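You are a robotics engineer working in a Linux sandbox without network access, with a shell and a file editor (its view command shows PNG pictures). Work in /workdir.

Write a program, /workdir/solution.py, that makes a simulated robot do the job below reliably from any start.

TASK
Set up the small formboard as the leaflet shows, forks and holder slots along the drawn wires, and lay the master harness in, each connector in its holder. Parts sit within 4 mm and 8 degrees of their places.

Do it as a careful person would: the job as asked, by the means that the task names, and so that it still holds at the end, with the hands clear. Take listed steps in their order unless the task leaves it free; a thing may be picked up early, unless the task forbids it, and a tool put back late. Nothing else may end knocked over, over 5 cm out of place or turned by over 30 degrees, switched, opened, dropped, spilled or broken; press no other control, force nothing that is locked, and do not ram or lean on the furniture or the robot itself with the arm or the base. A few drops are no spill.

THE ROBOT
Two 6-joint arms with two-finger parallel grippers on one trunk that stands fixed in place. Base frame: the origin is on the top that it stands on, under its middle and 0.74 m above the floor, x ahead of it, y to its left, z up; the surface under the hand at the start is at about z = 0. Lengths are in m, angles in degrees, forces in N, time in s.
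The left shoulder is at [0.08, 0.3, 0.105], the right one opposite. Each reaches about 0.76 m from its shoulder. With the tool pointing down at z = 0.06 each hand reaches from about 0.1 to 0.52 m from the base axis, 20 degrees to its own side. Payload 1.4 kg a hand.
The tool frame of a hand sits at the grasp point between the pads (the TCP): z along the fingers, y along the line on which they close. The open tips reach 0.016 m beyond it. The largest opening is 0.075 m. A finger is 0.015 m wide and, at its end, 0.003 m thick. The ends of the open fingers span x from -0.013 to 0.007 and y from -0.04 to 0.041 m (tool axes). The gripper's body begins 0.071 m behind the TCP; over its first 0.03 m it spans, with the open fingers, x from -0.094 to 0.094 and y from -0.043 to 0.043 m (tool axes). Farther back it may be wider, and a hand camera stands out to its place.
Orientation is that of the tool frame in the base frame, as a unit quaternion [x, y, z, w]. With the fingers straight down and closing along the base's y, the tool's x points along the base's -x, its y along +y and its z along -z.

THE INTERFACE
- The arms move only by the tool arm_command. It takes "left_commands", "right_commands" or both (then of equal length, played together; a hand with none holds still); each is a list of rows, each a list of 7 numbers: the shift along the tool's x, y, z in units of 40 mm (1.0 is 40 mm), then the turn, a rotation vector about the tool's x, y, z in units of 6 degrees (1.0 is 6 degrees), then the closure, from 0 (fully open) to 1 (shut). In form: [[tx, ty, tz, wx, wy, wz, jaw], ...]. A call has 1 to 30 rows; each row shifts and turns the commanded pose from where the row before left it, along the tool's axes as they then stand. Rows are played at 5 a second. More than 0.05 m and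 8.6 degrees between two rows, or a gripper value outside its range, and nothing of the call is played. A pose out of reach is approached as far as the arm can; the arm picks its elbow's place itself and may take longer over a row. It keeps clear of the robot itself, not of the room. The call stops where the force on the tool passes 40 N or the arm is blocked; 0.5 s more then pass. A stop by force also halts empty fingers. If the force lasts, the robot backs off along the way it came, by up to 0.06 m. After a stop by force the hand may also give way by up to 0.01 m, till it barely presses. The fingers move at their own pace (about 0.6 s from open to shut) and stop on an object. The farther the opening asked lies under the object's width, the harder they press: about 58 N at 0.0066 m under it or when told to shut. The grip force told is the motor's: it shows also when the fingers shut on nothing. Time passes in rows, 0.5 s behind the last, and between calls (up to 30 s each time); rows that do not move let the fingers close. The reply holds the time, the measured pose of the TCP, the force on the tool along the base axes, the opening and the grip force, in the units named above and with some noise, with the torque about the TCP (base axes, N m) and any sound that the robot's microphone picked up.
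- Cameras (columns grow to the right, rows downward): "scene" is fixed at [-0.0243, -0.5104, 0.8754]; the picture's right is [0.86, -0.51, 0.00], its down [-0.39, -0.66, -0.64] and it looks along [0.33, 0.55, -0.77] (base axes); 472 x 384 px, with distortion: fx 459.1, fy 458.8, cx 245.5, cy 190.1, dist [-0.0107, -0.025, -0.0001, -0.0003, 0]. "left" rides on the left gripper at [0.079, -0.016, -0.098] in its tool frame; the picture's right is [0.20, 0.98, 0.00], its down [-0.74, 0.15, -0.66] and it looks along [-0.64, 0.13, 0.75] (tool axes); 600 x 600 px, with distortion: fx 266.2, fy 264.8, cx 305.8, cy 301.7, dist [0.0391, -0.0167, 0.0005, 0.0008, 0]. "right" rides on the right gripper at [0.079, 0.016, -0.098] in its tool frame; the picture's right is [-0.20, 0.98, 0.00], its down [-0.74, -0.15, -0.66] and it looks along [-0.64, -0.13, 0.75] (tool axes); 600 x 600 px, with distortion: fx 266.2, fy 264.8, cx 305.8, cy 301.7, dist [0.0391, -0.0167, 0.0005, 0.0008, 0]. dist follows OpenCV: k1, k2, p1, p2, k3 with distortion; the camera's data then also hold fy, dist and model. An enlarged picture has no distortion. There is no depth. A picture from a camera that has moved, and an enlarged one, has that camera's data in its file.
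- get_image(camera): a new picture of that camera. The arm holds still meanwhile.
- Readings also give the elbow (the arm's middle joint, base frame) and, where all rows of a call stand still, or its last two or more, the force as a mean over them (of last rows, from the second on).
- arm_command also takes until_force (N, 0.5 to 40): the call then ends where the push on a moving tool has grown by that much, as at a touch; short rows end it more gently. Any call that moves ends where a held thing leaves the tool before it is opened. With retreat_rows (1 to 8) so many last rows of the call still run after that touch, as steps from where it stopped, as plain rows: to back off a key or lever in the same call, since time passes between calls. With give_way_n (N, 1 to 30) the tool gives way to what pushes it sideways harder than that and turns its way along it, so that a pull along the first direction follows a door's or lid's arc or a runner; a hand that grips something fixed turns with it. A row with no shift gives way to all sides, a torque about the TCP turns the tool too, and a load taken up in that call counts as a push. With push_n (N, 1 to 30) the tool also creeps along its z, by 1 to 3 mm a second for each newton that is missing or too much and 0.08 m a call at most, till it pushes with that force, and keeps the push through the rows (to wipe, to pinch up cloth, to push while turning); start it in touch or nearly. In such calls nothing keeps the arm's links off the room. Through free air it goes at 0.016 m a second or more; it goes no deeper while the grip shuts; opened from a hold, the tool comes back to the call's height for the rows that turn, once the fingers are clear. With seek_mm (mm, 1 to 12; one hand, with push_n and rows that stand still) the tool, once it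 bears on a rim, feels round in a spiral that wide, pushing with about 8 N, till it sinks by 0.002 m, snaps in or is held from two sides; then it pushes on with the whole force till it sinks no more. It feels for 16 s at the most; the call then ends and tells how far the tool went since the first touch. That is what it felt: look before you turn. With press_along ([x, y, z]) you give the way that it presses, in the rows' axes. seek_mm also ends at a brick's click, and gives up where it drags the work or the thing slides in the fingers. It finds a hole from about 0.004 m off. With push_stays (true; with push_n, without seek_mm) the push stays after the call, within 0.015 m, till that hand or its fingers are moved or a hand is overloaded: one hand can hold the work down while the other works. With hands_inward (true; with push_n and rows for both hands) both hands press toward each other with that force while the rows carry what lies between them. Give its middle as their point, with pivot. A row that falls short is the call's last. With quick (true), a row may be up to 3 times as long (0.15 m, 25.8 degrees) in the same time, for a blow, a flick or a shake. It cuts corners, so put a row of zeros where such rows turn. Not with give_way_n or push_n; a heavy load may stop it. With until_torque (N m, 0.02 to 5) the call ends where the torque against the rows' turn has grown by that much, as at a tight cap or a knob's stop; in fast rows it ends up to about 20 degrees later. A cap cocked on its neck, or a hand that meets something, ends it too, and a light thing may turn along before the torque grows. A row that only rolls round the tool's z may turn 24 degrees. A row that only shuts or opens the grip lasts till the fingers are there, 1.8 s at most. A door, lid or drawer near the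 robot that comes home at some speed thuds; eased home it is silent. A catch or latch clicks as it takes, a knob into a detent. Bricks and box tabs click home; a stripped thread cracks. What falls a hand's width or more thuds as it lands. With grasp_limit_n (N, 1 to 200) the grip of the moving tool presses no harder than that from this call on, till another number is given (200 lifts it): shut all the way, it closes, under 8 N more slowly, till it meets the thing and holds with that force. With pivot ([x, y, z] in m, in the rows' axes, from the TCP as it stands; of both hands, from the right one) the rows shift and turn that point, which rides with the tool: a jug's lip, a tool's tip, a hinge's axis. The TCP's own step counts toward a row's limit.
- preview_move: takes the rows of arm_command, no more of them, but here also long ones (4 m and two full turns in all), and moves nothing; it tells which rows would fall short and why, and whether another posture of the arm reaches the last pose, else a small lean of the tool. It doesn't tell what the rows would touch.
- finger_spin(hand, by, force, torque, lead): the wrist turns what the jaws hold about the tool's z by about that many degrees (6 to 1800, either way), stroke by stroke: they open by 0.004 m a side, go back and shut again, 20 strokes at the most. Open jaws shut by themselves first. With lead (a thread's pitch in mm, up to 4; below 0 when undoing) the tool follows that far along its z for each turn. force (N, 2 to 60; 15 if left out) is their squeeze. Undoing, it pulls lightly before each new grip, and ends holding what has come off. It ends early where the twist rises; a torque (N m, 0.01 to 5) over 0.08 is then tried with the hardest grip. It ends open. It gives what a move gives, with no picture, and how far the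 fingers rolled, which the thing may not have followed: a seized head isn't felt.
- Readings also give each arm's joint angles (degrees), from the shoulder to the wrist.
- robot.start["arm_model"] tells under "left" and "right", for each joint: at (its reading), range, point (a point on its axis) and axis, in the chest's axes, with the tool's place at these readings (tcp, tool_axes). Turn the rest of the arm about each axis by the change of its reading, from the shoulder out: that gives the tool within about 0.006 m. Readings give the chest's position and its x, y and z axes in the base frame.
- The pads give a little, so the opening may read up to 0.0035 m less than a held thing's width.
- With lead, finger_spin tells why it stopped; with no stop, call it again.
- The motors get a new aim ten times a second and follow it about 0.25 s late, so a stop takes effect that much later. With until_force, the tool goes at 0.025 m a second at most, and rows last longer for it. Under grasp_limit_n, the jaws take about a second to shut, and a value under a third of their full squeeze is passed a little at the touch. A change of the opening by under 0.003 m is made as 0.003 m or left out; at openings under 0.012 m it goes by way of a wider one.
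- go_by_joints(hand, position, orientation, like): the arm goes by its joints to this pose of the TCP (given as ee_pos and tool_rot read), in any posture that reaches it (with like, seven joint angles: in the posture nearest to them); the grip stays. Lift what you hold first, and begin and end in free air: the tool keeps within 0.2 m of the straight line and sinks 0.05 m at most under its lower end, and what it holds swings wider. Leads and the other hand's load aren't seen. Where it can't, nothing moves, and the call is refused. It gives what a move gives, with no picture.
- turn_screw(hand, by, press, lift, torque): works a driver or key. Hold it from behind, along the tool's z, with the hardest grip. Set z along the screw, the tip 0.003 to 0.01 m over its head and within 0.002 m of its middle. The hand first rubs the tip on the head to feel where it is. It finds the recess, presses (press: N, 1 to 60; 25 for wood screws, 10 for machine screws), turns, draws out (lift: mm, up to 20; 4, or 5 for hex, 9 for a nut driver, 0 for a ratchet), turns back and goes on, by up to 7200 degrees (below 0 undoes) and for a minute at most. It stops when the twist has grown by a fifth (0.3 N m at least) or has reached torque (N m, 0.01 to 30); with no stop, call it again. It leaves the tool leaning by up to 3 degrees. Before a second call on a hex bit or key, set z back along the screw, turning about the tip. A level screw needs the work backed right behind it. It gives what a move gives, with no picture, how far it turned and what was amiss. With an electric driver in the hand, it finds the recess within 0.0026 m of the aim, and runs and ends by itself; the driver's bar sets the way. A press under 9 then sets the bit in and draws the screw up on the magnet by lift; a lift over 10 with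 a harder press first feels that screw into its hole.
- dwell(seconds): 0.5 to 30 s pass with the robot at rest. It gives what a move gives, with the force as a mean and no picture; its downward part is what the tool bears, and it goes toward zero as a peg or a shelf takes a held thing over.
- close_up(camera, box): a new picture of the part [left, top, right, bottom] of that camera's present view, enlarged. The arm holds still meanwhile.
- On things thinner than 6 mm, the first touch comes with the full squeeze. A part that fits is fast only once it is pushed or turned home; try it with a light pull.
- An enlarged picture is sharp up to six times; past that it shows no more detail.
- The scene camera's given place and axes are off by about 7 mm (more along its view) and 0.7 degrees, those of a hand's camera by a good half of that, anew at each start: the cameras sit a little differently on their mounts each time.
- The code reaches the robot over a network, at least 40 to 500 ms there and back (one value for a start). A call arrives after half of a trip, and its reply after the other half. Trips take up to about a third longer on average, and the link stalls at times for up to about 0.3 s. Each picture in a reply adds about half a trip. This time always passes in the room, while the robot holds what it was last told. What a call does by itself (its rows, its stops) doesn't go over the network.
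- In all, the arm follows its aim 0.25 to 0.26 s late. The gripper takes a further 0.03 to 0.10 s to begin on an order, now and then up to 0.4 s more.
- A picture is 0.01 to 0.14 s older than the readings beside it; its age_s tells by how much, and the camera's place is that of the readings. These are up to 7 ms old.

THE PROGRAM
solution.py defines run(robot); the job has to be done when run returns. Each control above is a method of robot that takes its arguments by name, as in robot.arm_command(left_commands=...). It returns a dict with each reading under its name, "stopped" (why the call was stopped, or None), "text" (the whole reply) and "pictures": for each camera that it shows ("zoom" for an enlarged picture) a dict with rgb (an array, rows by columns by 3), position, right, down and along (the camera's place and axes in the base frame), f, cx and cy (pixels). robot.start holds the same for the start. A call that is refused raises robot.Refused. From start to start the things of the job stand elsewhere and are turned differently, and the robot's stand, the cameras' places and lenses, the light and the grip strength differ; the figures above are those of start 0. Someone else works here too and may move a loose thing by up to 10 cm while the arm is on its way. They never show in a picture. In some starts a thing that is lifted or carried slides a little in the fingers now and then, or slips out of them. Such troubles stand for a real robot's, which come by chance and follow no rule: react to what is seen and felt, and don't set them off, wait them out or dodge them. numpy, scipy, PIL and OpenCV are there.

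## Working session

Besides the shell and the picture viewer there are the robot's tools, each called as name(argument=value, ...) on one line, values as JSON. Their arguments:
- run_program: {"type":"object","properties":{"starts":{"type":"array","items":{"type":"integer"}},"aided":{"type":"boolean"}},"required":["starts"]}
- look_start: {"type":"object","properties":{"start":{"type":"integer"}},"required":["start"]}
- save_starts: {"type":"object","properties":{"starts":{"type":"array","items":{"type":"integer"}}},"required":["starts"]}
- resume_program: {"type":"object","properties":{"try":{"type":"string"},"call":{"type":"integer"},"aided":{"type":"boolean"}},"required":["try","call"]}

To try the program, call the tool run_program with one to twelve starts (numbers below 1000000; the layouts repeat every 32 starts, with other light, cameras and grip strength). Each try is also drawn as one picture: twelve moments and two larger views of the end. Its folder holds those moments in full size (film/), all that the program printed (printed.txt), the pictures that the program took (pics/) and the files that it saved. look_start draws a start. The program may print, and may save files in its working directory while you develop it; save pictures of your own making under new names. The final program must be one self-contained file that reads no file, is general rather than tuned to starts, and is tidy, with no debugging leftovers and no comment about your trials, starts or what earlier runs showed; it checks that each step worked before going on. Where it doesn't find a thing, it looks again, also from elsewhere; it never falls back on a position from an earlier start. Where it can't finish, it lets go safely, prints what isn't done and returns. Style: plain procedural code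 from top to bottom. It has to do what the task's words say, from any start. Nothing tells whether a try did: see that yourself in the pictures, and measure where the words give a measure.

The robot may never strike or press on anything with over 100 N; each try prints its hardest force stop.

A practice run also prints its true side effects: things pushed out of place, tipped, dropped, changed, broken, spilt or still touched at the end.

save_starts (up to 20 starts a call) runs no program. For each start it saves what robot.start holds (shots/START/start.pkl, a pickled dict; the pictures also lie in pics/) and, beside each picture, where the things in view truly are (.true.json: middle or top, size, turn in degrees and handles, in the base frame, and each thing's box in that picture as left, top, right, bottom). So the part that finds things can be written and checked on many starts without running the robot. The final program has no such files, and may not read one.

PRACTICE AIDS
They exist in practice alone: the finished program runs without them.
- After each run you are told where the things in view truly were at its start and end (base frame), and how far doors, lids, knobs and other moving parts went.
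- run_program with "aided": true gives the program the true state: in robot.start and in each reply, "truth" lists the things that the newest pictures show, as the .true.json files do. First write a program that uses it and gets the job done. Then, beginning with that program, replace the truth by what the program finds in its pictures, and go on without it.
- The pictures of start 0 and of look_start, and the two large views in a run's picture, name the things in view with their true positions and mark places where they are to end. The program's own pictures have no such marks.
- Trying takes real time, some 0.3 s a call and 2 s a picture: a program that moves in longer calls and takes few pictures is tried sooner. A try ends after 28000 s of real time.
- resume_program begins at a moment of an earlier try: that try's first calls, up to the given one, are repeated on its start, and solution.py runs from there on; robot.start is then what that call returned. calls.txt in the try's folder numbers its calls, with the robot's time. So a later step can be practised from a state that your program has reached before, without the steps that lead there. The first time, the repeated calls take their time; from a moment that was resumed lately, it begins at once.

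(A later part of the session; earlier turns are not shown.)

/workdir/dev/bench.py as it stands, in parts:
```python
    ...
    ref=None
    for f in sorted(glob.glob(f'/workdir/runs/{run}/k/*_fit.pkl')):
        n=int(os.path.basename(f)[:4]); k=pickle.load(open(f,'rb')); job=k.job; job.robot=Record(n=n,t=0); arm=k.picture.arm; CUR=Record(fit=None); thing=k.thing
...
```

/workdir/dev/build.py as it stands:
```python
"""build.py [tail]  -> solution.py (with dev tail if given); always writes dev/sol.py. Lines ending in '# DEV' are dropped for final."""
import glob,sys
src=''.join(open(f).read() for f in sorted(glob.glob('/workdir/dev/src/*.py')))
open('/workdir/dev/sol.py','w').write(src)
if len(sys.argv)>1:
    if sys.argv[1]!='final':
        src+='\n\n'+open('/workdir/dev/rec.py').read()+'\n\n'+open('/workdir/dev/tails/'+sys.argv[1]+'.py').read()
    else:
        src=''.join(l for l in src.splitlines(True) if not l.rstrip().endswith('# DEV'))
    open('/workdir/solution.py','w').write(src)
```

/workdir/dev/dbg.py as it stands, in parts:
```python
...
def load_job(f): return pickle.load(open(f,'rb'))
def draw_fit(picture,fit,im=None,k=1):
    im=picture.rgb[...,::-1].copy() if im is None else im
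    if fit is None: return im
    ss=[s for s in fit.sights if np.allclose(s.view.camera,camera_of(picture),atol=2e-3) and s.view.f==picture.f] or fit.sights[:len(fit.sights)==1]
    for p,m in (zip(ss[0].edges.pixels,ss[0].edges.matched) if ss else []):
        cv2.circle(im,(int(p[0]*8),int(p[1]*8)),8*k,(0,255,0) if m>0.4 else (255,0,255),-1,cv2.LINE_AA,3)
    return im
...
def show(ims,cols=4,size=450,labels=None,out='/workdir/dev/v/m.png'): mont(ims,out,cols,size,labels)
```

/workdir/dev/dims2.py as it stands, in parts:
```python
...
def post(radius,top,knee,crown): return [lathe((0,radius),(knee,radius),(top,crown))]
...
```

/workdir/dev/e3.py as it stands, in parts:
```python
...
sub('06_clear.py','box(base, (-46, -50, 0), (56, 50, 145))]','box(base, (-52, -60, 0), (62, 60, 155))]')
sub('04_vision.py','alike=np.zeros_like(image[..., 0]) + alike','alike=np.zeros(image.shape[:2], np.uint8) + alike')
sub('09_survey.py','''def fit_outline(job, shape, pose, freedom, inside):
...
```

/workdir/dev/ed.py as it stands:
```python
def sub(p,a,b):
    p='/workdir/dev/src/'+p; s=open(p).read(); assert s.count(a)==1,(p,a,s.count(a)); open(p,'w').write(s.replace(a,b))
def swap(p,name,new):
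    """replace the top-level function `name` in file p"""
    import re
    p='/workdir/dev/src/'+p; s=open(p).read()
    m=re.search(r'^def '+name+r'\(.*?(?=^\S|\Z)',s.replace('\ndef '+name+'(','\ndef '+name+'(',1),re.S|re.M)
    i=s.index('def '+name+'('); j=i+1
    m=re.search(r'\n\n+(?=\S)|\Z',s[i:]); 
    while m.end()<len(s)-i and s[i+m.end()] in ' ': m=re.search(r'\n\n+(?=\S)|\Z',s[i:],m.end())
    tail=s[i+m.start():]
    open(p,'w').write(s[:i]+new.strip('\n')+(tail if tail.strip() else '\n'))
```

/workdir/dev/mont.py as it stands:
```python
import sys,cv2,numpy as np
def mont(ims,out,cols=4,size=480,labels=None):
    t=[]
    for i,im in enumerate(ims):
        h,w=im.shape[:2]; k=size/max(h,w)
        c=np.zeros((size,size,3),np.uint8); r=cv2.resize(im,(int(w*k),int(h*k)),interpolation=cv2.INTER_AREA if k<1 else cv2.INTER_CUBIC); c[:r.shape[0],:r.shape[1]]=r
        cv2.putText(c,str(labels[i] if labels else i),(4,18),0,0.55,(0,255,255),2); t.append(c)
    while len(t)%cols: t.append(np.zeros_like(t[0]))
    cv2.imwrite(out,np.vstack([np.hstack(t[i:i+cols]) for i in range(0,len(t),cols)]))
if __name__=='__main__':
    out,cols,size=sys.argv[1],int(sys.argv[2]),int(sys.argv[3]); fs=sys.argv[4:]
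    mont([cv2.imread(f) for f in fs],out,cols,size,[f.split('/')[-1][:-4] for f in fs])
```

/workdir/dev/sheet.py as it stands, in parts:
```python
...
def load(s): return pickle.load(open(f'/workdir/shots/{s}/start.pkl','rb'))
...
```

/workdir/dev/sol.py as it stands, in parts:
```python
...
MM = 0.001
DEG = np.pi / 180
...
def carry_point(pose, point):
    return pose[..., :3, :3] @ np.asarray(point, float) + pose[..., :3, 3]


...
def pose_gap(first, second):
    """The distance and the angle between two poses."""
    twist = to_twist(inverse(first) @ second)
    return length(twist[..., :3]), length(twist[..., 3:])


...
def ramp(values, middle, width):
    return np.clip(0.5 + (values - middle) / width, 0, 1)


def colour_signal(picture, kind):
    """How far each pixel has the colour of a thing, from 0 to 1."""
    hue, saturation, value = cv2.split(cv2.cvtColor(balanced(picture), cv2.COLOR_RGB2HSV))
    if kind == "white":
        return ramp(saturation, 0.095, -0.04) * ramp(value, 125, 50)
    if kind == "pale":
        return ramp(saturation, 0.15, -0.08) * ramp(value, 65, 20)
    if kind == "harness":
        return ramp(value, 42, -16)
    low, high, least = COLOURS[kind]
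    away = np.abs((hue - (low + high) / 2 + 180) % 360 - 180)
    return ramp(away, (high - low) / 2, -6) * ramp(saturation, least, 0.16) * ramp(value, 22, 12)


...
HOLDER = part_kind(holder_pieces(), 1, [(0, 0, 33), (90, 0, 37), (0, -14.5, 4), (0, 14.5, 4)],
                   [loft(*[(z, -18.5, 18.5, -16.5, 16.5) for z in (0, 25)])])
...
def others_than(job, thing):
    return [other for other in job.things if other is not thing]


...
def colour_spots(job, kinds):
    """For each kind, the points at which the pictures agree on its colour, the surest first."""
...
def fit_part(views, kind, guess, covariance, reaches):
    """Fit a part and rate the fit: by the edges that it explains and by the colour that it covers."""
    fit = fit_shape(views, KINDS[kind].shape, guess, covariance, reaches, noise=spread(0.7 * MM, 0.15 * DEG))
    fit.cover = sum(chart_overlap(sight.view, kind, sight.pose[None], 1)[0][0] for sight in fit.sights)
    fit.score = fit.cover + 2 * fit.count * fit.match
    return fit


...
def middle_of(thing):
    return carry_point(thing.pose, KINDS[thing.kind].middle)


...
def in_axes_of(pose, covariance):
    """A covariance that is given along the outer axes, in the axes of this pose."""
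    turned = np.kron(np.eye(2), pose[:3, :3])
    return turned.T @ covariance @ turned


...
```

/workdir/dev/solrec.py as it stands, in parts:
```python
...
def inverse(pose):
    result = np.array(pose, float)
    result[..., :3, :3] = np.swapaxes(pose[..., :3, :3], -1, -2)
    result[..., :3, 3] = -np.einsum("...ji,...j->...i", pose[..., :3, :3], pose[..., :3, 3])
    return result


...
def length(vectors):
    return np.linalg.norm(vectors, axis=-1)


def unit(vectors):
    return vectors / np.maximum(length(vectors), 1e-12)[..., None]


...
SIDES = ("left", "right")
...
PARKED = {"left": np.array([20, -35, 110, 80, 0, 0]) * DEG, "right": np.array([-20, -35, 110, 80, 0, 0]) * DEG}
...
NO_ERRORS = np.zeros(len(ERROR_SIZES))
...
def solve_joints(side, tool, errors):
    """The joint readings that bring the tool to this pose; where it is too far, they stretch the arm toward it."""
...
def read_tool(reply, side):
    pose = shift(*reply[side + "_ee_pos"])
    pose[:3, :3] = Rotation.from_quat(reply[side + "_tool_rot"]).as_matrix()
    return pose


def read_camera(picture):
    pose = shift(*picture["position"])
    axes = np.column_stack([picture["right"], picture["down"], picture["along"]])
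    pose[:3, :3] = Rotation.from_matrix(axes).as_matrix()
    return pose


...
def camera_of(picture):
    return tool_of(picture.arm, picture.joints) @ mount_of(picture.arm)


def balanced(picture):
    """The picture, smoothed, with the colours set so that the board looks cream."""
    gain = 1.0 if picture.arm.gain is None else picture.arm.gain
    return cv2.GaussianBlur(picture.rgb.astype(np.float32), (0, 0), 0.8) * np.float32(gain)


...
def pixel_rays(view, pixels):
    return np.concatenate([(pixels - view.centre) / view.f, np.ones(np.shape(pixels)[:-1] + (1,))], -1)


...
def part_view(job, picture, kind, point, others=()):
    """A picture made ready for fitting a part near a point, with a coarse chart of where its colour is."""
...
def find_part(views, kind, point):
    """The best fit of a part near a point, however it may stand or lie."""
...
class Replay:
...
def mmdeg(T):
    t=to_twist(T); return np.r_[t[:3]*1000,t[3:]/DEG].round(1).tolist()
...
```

```bash
cd /workdir/dev; cat > closeups.py <<'E'
def closeups(run,job,point,upto=None,tol=0.03):
    """groups of consecutive enlarged pictures aimed near a point"""
    R=Replay(run); groups=[]; post={s:PARKED[s] for s in SIDES}; last=None; width={s:0.075 for s in SIDES}
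    for n,(name,k,r) in enumerate(R.log,1):
        if upto and n>upto: break
        if isinstance(r,str): continue
        if name=='arm_command':
            for s in SIDES: post[s]=solve_joints(s,read_tool(r,s),NO_ERRORS); width[s]=r[s+'_width']
        if name=='close_up':
            arm=job.arms[k['camera']]; shot=r['pictures']['zoom']; w=k['box'][2]-k['box'][0]
            j=solve_joints(arm.side,read_camera(shot)@inverse(arm.mount),NO_ERRORS)
            pic=Record(arm=arm,joints=j,opening=width[arm.side],held=[],rgb=None,f=shot['f'],centre=np.array([shot['cx'],shot['cy']])-0.5,postures=dict(post),n=n)
            ok=False
            if w<500:
                rgb=cv2.imread(f'{run}/pics/{n:03d}_zoom.png')
                cam=camera_of(pic); ray=unit(cam[:3,:3]@pixel_rays(pic,np.array([rgb.shape[1]/2,rgb.shape[0]/2])))
                ok=length(np.cross(point-cam[:3,3],ray))<tol
            if ok:
                pic.rgb=rgb[...,::-1].copy()
                if last is not None and n-last<=3 and len(groups[-1])<3: groups[-1].append(pic)
                else: groups.append([pic])
                last=n
    return groups
E
cat > e8.py <<'E'
exec(open('/workdir/dev/dbg.py').read()); exec(open('closeups.py').read())
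run='/workdir/runs/017_start25'; job=load_job(run+'/job.pkl'); p=np.array([0.478,0.221,0.027])
G=closeups(run,job,p,600); ims=[]
for g in G:
    if len(g)<2: continue
    views=[part_view(job,pic,'white',p,job.things) for pic in g]
    fit=find_part(views,'white',p+[0.008,0.008,0])
    print([pic.n for pic in g],round(fit.match,2),round(fit.cover/len(fit.sights)),mmdeg(fit.pose))
    for pic,v in zip(g,views):
        ims+=[draw_fit(pic,fit),cv2.cvtColor(((v.chart+1)*127).astype(np.uint8),cv2.COLOR_GRAY2BGR)]
show(ims[:24],6,240)
E
python3 e8.py
```

```text
[ WARN:0@2.707] global loadsave.cpp:275 findDecoder imread_('/workdir/runs/017_start25/pics/117_zoom.png'): can't open/read file: check file path/integrity
Traceback (most recent call last):
  File "/workdir/dev/e8.py", line 3, in <module>
    G=closeups(run,job,p,600); ims=[]
  File "<string>", line 16, in closeups
AttributeError: 'NoneType' object has no attribute 'shape'
```

View /workdir/dev/v/m.png

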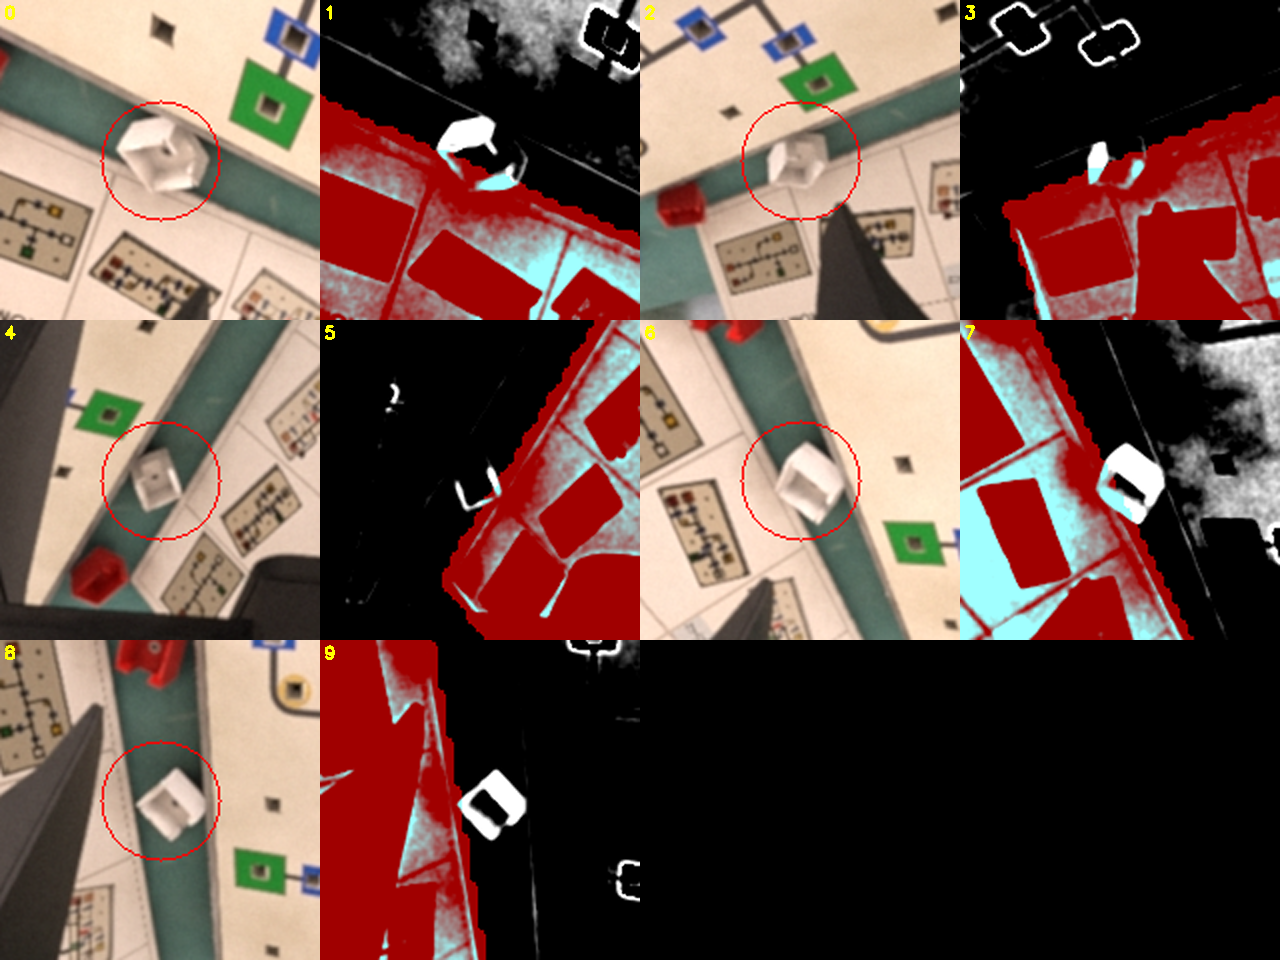

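```bash
cd /workdir/runs/017_start25; ls pics | wc -l; ls pics | tr '\n' ' ' | cut -c1-1200; echo; ls k | wc -l; df -h /workdir | tail -1; du -sh /workdir/runs; ls ../017_start26/pics | wc -l
```

```text
1396
000_left.json 000_left.png 000_right.json 000_right.png 000_scene.json 000_scene.png 003_zoom.json 003_zoom.png 006_zoom.json 006_zoom.png 008_zoom.json 008_zoom.png 011_zoom.json 011_zoom.png 014_zoom.json 014_zoom.png 016_zoom.json 016_zoom.png 019_zoom.json 019_zoom.png 022_zoom.json 022_zoom.png 026_zoom.json 026_zoom.png 030_zoom.json 030_zoom.png 032_zoom.json 032_zoom.png 035_zoom.json 035_zoom.png 037_zoom.json 037_zoom.png 041_zoom.json 041_zoom.png 044_zoom.json 044_zoom.png 046_zoom.json 046_zoom.png 049_zoom.json 049_zoom.png 053_zoom.json 053_zoom.png 055_zoom.json 055_zoom.png 058_zoom.json 058_zoom.png 060_zoom.json 060_zoom.png 063_zoom.json 063_zoom.png 067_zoom.json 067_zoom.png 069_zoom.json 069_zoom.png 072_zoom.json 072_zoom.png 074_zoom.json 074_zoom.png 078_zoom.json 078_zoom.png 080_zoom.json 080_zoom.png 082_zoom.json 082_zoom.png 085_zoom.json 085_zoom.png 087_zoom.json 087_zoom.png 089_zoom.json 089_zoom.png 092_zoom.json 092_zoom.png 094_zoom.json 094_zoom.png 096_zoom.json 096_zoom.png 099_zoom.json 099_zoom.png 1000_zoom.json 1000_zoom.png 1009_zoom.json 1009_zoom.png 1010_zoom.json 1010_zoom.png 1013_zoom.json 1013_zoom.png 1018_zoom.json 1018_zoom.pn

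119
/dev/vda        252G   15G   68G  18% /
13G	/workdir/runs
444
```

```bash
cd /workdir/dev; python3 - <<'E'
exec(open('/workdir/dev/dbg.py').read())
run='/workdir/runs/017_start25'
R=Replay(run)
ns=[n for n,(name,k,r) in enumerate(R.log,1) if name=='close_up']
fs=sorted(int(os.path.basename(f).split('_')[0]) for f in glob.glob(run+'/pics/*_zoom.png'))
print(len(ns),len(fs)); print([n for n in ns if n not in fs][:40]); print([n for n in fs if n not in ns][:40])
E
sed -n 110,122p /workdir/runs/017_start25/calls.txt | cut -c1-200; ls /workdir/runs/017_start25/pics | grep "^11[0-9]_"
```

```text
695 695
[5, 7, 9, 13, 15, 17, 20, 23, 25, 27, 29, 34, 36, 38, 43, 45, 47, 52, 54, 56, 61, 65, 71, 73, 75, 77, 79, 81, 83, 91, 93, 98, 100, 102, 105, 107, 109, 112, 114, 117]
[6, 8, 14, 16, 19, 22, 26, 30, 35, 37, 44, 46, 53, 55, 60, 72, 74, 78, 80, 82, 92, 94, 99, 101, 104, 106, 108, 111, 113, 115, 124, 126, 130, 132, 138, 154, 156, 163, 165, 167]
110 244.6 s arm_command
111 246.0 s arm_command
112 246.1 s close_up
113 251.9 s arm_command
114 252.0 s close_up
115 284.8 s arm_command
116 287.1 s arm_command
117 287.2 s close_up
118 290.7 s arm_command
119 290.8 s close_up
120 295.6 s arm_command
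121 295.7 s close_up
122 299.6 s arm_command
111_zoom.json
111_zoom.png
113_zoom.json
113_zoom.png
115_zoom.json
115_zoom.png
119_zoom.json
119_zoom.png
```

```bash
cd /workdir/dev; python3 - <<'E'
s=open('closeups.py').read()
s=s.replace("    for n,(name,k,r) in enumerate(R.log,1):\n","    fs=sorted(glob.glob(run+'/pics/*_zoom.png'),key=lambda f:int(os.path.basename(f).split('_')[0]))\n    file=dict(zip([n for n,(name,k,r) in enumerate(R.log,1) if name=='close_up'],fs))\n    for n,(name,k,r) in enumerate(R.log,1):\n")
s=s.replace("cv2.imread(f'{run}/pics/{n:03d}_zoom.png')","cv2.imread(file[n])")
open('closeups.py','w').write(s)
E
python3 e8.py
```

```text
[162, 164, 166] 0.12 -524 [494.3, 223.7, 32.6, 101.9, -59.0, -129.1]
[168, 170, 172] 0.1 -103 [473.1, 231.5, 22.1, 54.8, 23.7, 19.8]
[180, 182, 184] 0.09 -437 [482.8, 216.6, 39.5, 9.4, 92.8, 35.9]
[260, 262, 264] 0.11 -497 [489.6, 213.5, 38.8, -37.6, -87.1, -36.3]
[266, 268, 270] 0.07 -63 [502.6, 221.0, 27.7, -88.7, -19.5, -129.1]
[335, 337, 339] 0.13 -129 [476.3, 225.0, 19.1, 9.7, 5.1, 41.7]
[341, 343, 345] 0.11 -335 [481.1, 224.4, 26.5, 37.8, 82.2, -38.8]
[397, 399, 401] 0.08 -580 [485.0, 234.4, 28.1, 32.6, -39.1, 125.8]
[405, 407] 0.15 -1 [504.8, 231.3, 18.7, -8.8, 23.0, 41.5]
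[475, 477, 479] 0.1 -417 [487.6, 216.5, 25.0, -96.1, 39.5, 101.8]
[489, 491, 493] 0.06 -231 [514.8, 239.7, 23.1, 21.2, -35.7, 67.9]
[553, 555, 557] 0.1 -369 [473.4, 231.2, 24.3, 71.5, -8.5, 93.1]
[563, 565, 567] 0.11 -375 [487.1, 247.8, 16.6, 73.8, 43.1, -107.0]
```

View /workdir/dev/v/m.png

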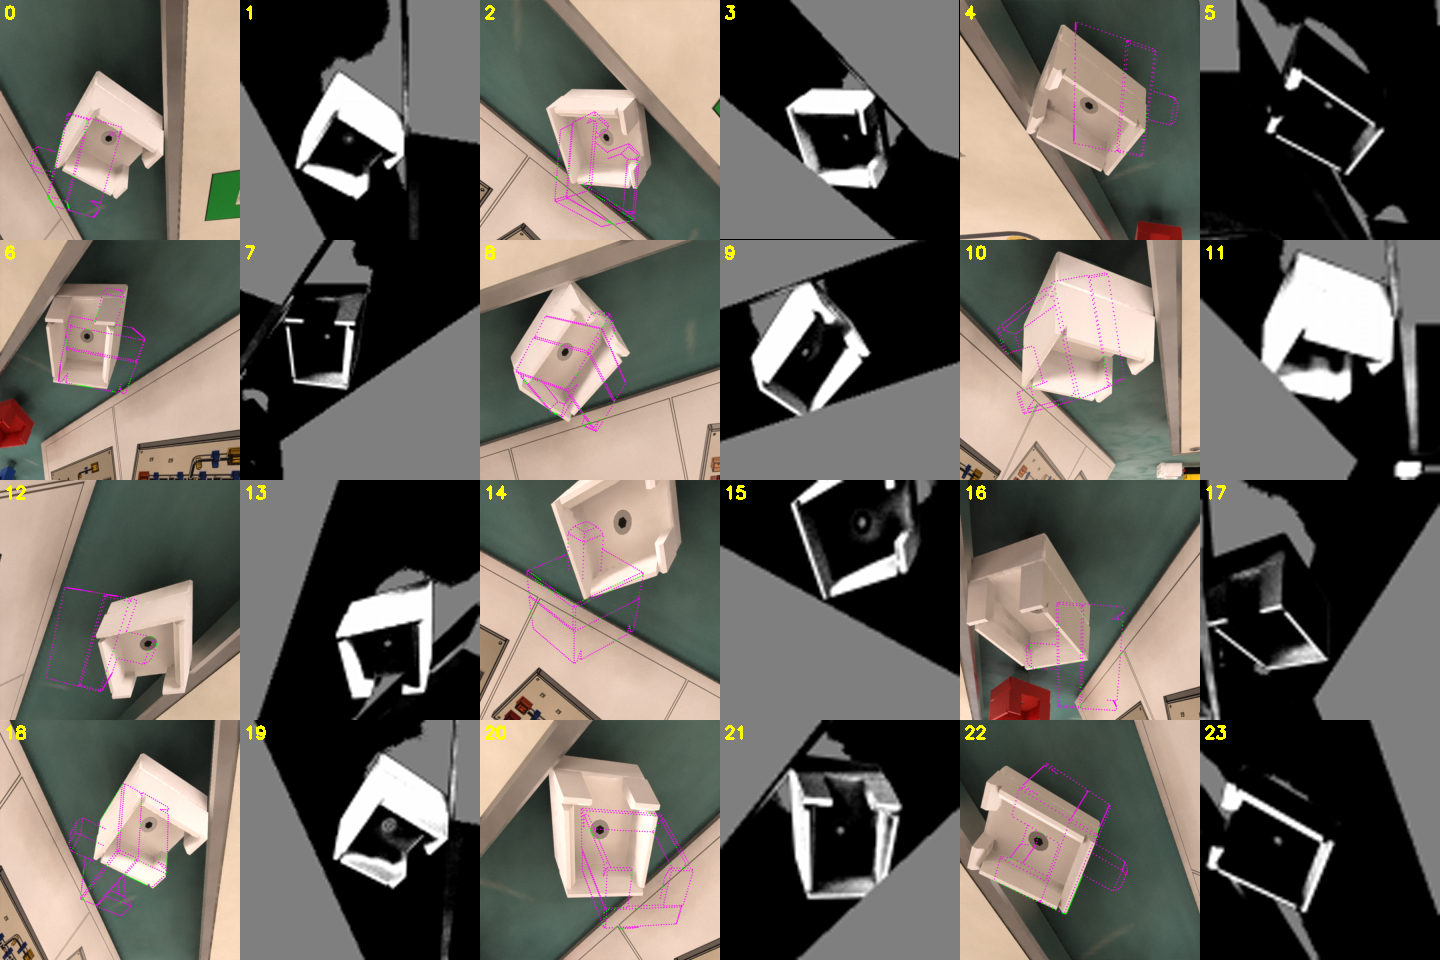

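```bash
cd /workdir/dev; python3 - <<'E'
import pickle,numpy as np
out=pickle.load(open('whites.pkl','rb'))
for k,(W,B,K) in out.items():
    s=''
    for A in (W,B):
        y=np.log(A[:,1]**2/A[:,0]/A[:,2])*100; sat=(A.max(1)-A.min(1))/A.max(1)
        if A is W: y=y[(sat>0.08)&(sat<0.2)&(A.max(1)>110)]; s+=f' n{len(y)/len(A):.2f}'
        if len(y): s+=' | '+'/'.join(f'{v:.1f}' for v in np.percentile(y,[2,15,50,85,98]))
    print(k,s)
E
cat > e9.py <<'E'
exec(open('/workdir/dev/dbg.py').read()); exec(open('closeups.py').read())
run='/workdir/runs/017_start25'; job=load_job(run+'/job.pkl'); p=np.array([0.478,0.221,0.027])
G=closeups(run,job,p,300); ims=[]
for pic in [p for g in G for p in g][:12]:
    A=balanced(pic)+1; y=np.log(A[...,1]**2/A[...,0]/A[...,2])*100
    ims+=[pic.rgb[...,::-1].copy(),cv2.applyColorMap(np.clip(y*25,0,255).astype(np.uint8),cv2.COLORMAP_JET)]
show(ims[:24],6,240)
E
python3 e9.py
```

```text
012_start0  n0.01 | -10.3/-7.5/-5.0/11.1/15.9 | 3.2/4.8/5.8/6.8/29.7
012_start11  n0.01 | 1.3/11.3/14.0/20.9/22.7 | 3.2/5.1/6.1/7.1/11.3
012_start13  n0.04 | 0.7/1.3/1.9/2.8/18.2 | 3.6/5.0/5.9/6.7/83.0
012_start15  n0.33 | 1.4/1.9/2.4/2.9/3.6 | 3.5/4.8/5.8/6.7/41.1
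012_start2  n0.17 | 0.1/1.2/2.3/3.4/4.4 | 3.5/5.2/6.1/7.0/15.2
012_start4  n0.16 | 1.7/2.6/4.7/6.2/13.2 | 3.8/4.9/5.9/7.0/17.0
012_start6  n0.06 | 0.4/2.0/2.9/3.8/4.6 | 3.7/5.1/6.1/7.2/43.0
013_start16  n0.11 | 0.6/1.3/1.9/6.1/7.9 | 3.7/5.2/6.0/6.9/88.4
013_start17  n0.11 | -0.6/0.6/1.4/2.8/20.7 | 3.5/5.0/5.9/6.8/92.0
013_start18  n0.03 | -0.2/1.0/1.7/2.7/3.9 | 3.6/5.0/6.0/6.9/77.2
013_start19  n0.25 | 0.3/1.4/2.1/3.1/4.9 | 3.1/5.0/6.0/7.0/38.8
013_start20  n0.29 | 0.4/1.1/1.8/2.5/3.1 | 3.3/4.7/5.9/7.2/70.1
013_start21  n0.17 | 0.4/1.0/1.9/2.7/6.4 | 3.6/4.8/5.9/7.0/42.4
013_start4  n0.17 | 1.9/3.1/5.5/6.6/15.4 | 3.4/4.9/5.9/6.9/68.5
013_start5  n0.08 | -0.6/0.6/1.9/3.3/4.6 | 3.6/5.0/6.0/7.1/72.3
016_start10  n0.11 | -2.3/0.5/1.1/1.9/14.4 | 2.1/4.7/5.5/6.4/9.0
016_start12  n0.09 | 1.5/2.2/2.7/3.5/15.1 | 3.2/5.0/6.0/6.9/42.4
016_start22  n0.09 | 1.2/1.5/2.0/2.5/15.2 | 2.7/5.1/6.0/6.8/11.0
016_start23  n0.02 | 1.1/2.1/5.6/13.6/17.6 | 3.4/5.0/5.9/6.8/21.4
016_start24  n0.19 | 0.0/1.0/1.8/2.6/4.0 | 3.1/4.9/5.7/6.6/65.9
016_start7  n0.04 | -1.4/0.1/1.6/3.0/4.3 | 2.8/4.5/5.8/7.0/45.7
016_start8  n0.34 | -0.1/1.2/2.1/3.0/4.0 | 2.8/4.6/5.6/6.9/32.7
016_start9  n0.04 | 0.2/1.4/2.4/3.3/12.2 | 2.9/5.3/6.2/7.1/48.7
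017_start16  n0.02 | 0.8/2.2/6.2/13.0/16.4 | 3.2/4.7/5.6/6.5/77.1
017_start17  n0.15 | -0.5/0.3/1.2/2.3/13.6 | 2.0/4.6/5.5/6.4/66.1
017_start25  n0.67 | 0.7/1.4/2.3/3.0/3.6 | 2.8/5.3/6.4/8.0/34.6
017_start26  n0.14 | -0.6/0.9/2.0/3.1/5.0 | 3.6/5.1/6.0/7.0/72.8
017_start27  n0.08 | -1.1/0.8/1.9/3.1/4.5 | 3.2/4.9/6.1/7.2/27.7
017_start28  n0.00 | 3.1/4.9/5.9/6.9/31.8
017_start29  n0.01 | -0.5/0.6/1.4/2.0/3.6 | 3.5/4.8/5.8/6.9/67.0
017_start7  n0.13 | -0.8/0.6/1.9/3.4/4.8 | 3.8/5.2/6.4/7.6/27.2
```

View /workdir/dev/v/m.png

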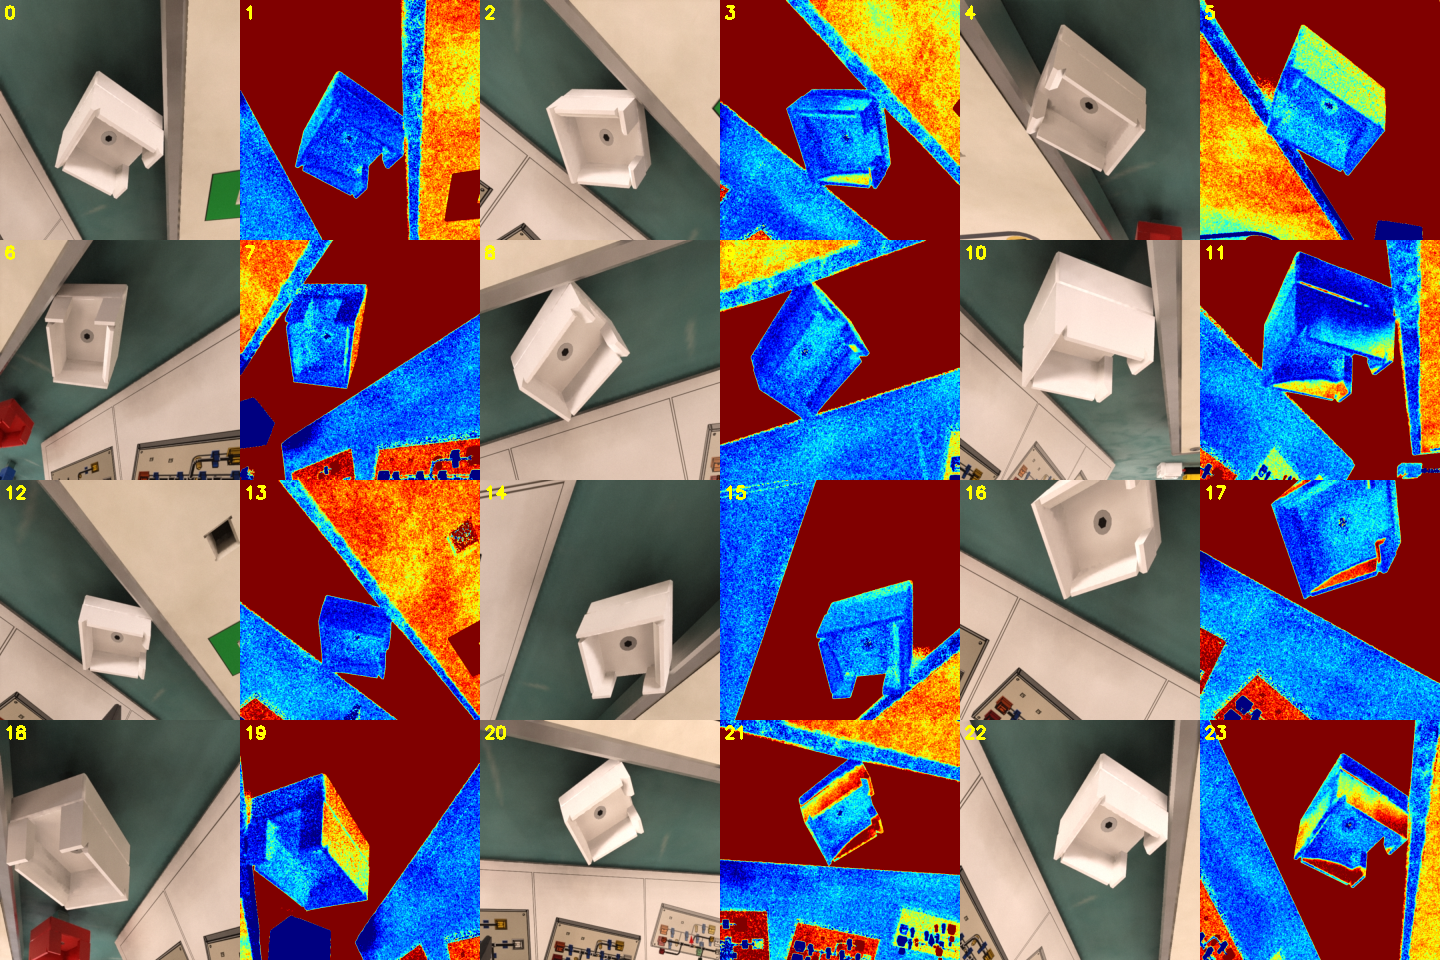

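```bash
cd /workdir/dev; cp sol.py sol_old.py; cat > e10.py <<'E'
import sys
ver=sys.argv[1]
sys.path.insert(0,'/workdir/dev')
exec(open('/workdir/dev/dbg.py').read().replace("'/workdir/dev/sol.py'",f"'/workdir/dev/{ver}.py'")); exec(open('closeups.py').read())
res={}
for run in sorted(glob.glob('/workdir/runs/01[367]_*')):
    job=load_job(run+'/job.pkl'); name=os.path.basename(run)
    ws=[t for t in job.things if t.kind=='white']
    p=middle_of(ws[0]) if ws else np.array([0.478,0.221,0.027])
    upto=int(open(run+'/printed.txt').read().split('[')[1].split()[0])
    others=[t for t in job.things if t.kind!='white']
    for g in closeups(run,job,p,upto,0.03 if not ws else 0.02)[:7 if not ws else 1]:
        if len(g)<2: continue
        views=[part_view(job,pic,'white',p,others) for pic in g[:2]]
        fit=find_part(views,'white',p+[0.004,0.004,0])
        res[name,'insp',g[0].n]=(fit.match,fit.cover/len(fit.sights),fit.pose)
    for f in sorted(glob.glob(run+'/k/*_fit.pkl')):
        k=pickle.load(open(f,'rb'))
        if k.thing.kind!='white': continue
        job=k.job; middle=carry_point(k.guesses[0],HOLDER.middle)
        view=part_view(job,k.picture,'white',middle,others_than(job,k.thing))
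        reaches=(9,6,4,3,2) if len(k.guesses)==10 else (20,14,9,6,4,3,2)
        fits=[fit_part([view],'white',g,in_axes_of(g,k.covariance),reaches) for g in k.guesses]
        sc=[x.score for x in fits]; sc[0]+=0.08*abs(sc[0]); fit=fits[np.argmax(sc)]
        res[name,{1:'rest',6:'hand',11:'seat'}.get(len(k.guesses),len(k.guesses)),int(os.path.basename(f)[:4])]=(fit.match,fit.cover,fit.pose)
pickle.dump(res,open(f'white_{sys.argv[2]}.pkl','wb'))
E
cat > e10c.py <<'E'
import sys,pickle,numpy as np
exec(open('/workdir/dev/dbg.py').read())
a,b=(pickle.load(open(f'white_{v}.pkl','rb')) for v in sys.argv[1:3])
for t in sorted({str(k[1]) for k in a}):
    ks=[k for k in a if str(k[1])==t and 'start25' not in k[0]]
    print(t,len(ks),'match',np.percentile([a[k][0] for k in ks],[0,10,50]).round(2),np.percentile([b[k][0] for k in ks],[0,10,50]).round(2),'cover',np.percentile([a[k][1] for k in ks],[0,10,50]).round(),np.percentile([b[k][1] for k in ks],[0,10,50]).round())
for k in a:
    d,g=pose_gap(a[k][2],b[k][2])
    if d>0.6*MM or g>1.5*DEG or b[k][0]<a[k][0]-0.05 or 'start25' in k[0]: print(k,np.round(a[k][:2],2),np.round(b[k][:2],2),round(d/MM,1),round(g/DEG,1),mmdeg(b[k][2]) if 'start25' in k[0] else '')
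E
python3 - <<'E'
from ed import *
sub('04_vision.py','''    hue, saturation, value = cv2.split(cv2.cvtColor(balanced(picture), cv2.COLOR_RGB2HSV))
    if kind == "white":
        return ramp(saturation, 0.095, -0.04) * ramp(value, 125, 50)
''','''    colours = balanced(picture)
    hue, saturation, value = cv2.split(cv2.cvtColor(colours, cv2.COLOR_RGB2HSV))
    if kind == "white":
        greenness = np.log(cv2.GaussianBlur(colours, (0, 0), 1.2) + 1) @ np.float32([-1, 2, -1])
        in_warm_shade = ramp(saturation, 0.2, -0.06) * ramp(greenness, 0.038, -0.016)
        return np.maximum(ramp(saturation, 0.095, -0.04), in_warm_shade) * ramp(value, 125, 50)
''')
E
python3 build.py; (OMP_NUM_THREADS=1 python3 e10.py sol_old old > o1.txt 2>&1 &  OMP_NUM_THREADS=1 python3 e10.py sol a > o2.txt 2>&1; wait); tail -3 o1.txt o2.txt; python3 e10c.py old a
```

```text
hand 56 match [0.39 0.52 0.64] [0.38 0.53 0.64] cover [-609. -273.  120.] [-599. -137.  243.]
insp 21 match [0.63 0.64 0.71] [0.63 0.64 0.71] cover [583. 662. 924.] [700. 856. 990.]
rest 60 match [0.52 0.68 0.76] [0.52 0.68 0.77] cover [-770.  -66.  475.] [-769.  164.  636.]
seat 27 match [0.58 0.63 0.75] [0.58 0.63 0.75] cover [-135.   51.  200.] [-114.   79.  280.]
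('016_start22', 'hand', 671) [   0.55 -472.88] [  0.56 160.55] 1.0 2.5 
('017_start25', 'insp', 162) [   0.12 -364.18] [   0.63 1066.35] 31.5 112.7 [469.1, 221.4, 14.6, -0.0, 0.1, 133.0]
('017_start25', 'insp', 168) [   0.11 -225.87] [  0.6  788.12] 37.2 145.1 [469.5, 221.4, 14.6, 0.1, -0.0, 133.1]
('017_start25', 'insp', 180) [   0.22 -162.51] [  0.61 927.8 ] 16.1 122.6 [469.2, 221.0, 14.3, -0.0, 0.3, 133.0]
('017_start25', 'insp', 260) [   0.09 -353.94] [   0.6  1188.87] 21.6 111.0 [469.3, 220.6, 14.3, 0.0, 0.1, 132.9]
('017_start25', 'insp', 266) [   0.12 -183.  ] [  0.65 936.17] 36.5 116.2 [469.7, 221.3, 14.5, -0.0, -0.1, 133.1]tail: option used in invalid context -- 3
```

```bash
cd /workdir/dev; cat > e11.py <<'E'
import sys
ver=sys.argv[1]
sys.path.insert(0,'/workdir/dev')
exec(open('/workdir/dev/dbg.py').read().replace("'/workdir/dev/sol.py'",f"'/workdir/dev/{ver}.py'"))
s=''
for run in sorted(glob.glob('/workdir/runs/01[2367]_*')):
    try: job=load_job(run+'/job.pkl')
    except Exception: continue
    name=os.path.basename(run)
    ws=[t for t in job.things if t.kind=='white']
    p=middle_of(ws[0]) if ws else np.array([0.469,0.221,0.027])
    job.things=[t for t in job.things if t.kind=='harness']
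    sp=colour_spots(job,['white'])['white']
    d=[length(x.point-p) for x in sp]; i=int(np.argmin(d)); far=[x.votes for x,e in zip(sp,d) if e>0.04]
    s+=f'{name[:3]}_{name[9:]}: rank {i} off {d[i]/MM:.0f} v {sp[i].votes:.2f} false {max(far+[0]):.2f}\n'
print(s)
E
(OMP_NUM_THREADS=1 python3 e11.py sol_old > o1.txt 2>&1 &  OMP_NUM_THREADS=1 python3 e11.py sol > o2.txt 2>&1; wait); paste o1.txt o2.txt
```

```text
012_0: rank 0 off 11 v 0.88 false 0.42	012_0: rank 0 off 11 v 0.88 false 0.42
012_11: rank 0 off 7 v 0.78 false 0.28	012_11: rank 0 off 7 v 0.78 false 0.28
012_13: rank 0 off 6 v 0.79 false 0.56	012_13: rank 0 off 6 v 0.80 false 0.56
012_15: rank 0 off 6 v 0.79 false 0.36	012_15: rank 0 off 5 v 0.81 false 0.34
012_2: rank 0 off 6 v 0.76 false 0.32	012_2: rank 0 off 6 v 0.78 false 0.32
012_4: rank 0 off 4 v 0.83 false 0.31	012_4: rank 0 off 4 v 0.83 false 0.31
012_6: rank 0 off 2 v 0.73 false 0.41	012_6: rank 0 off 2 v 0.74 false 0.41
013_16: rank 0 off 6 v 0.79 false 0.33	013_16: rank 0 off 6 v 0.80 false 0.33
013_17: rank 1 off 16 v 0.61 false 0.59	013_17: rank 0 off 6 v 0.65 false 0.44
013_18: rank 0 off 9 v 0.80 false 0.74	013_18: rank 0 off 9 v 0.80 false 0.74
013_19: rank 0 off 11 v 0.72 false 0.43	013_19: rank 0 off 3 v 0.79 false 0.46
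013_20: rank 0 off 9 v 0.70 false 0.31	013_20: rank 0 off 4 v 0.73 false 0.32
013_21: rank 0 off 5 v 0.76 false 0.33	013_21: rank 0 off 4 v 0.79 false 0.31
013_4: rank 0 off 6 v 0.80 false 0.44	013_4: rank 0 off 5 v 0.80 false 0.44
013_5: rank 0 off 8 v 0.72 false 0.39	013_5: rank 0 off 7 v 0.72 false 0.39
016_10: rank 0 off 11 v 0.76 false 0.60	016_10: rank 0 off 9 v 0.79 false 0.41
016_12: rank 0 off 6 v 0.70 false 0.33	016_12: rank 0 off 6 v 0.70 false 0.33
016_22: rank 0 off 8 v 0.81 false 0.40	016_22: rank 0 off 5 v 0.82 false 0.40
016_23: rank 0 off 8 v 0.77 false 0.47	016_23: rank 0 off 8 v 0.77 false 0.47
016_24: rank 0 off 7 v 0.76 false 0.29	016_24: rank 0 off 6 v 0.79 false 0.29
016_7: rank 0 off 2 v 0.80 false 0.51	016_7: rank 0 off 3 v 0.80 false 0.51
016_8: rank 0 off 8 v 0.79 false 0.59	016_8: rank 0 off 14 v 0.83 false 0.58
016_9: rank 0 off 3 v 0.82 false 0.38	016_9: rank 0 off 3 v 0.82 false 0.38
017_16: rank 0 off 9 v 0.80 false 0.43	017_16: rank 0 off 9 v 0.80 false 0.43
017_17: rank 0 off 6 v 0.65 false 0.35	017_17: rank 0 off 5 v 0.68 false 0.35
017_25: rank 0 off 16 v 0.62 false 0.42	017_25: rank 0 off 2 v 0.73 false 0.45
017_26: rank 0 off 5 v 0.66 false 0.29	017_26: rank 0 off 5 v 0.69 false 0.29
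017_27: rank 0 off 8 v 0.80 false 0.32	017_27: rank 0 off 7 v 0.82 false 0.32
017_28: rank 0 off 13 v 0.85 false 0.35	017_28: rank 0 off 13 v 0.85 false 0.35
017_29: rank 0 off 2 v 0.71 false 0.00	017_29: rank 0 off 2 v 0.71 false 0.46
017_7: rank 0 off 2 v 0.73 false 0.72	017_7: rank 0 off 2 v 0.74 false 0.72
	
```

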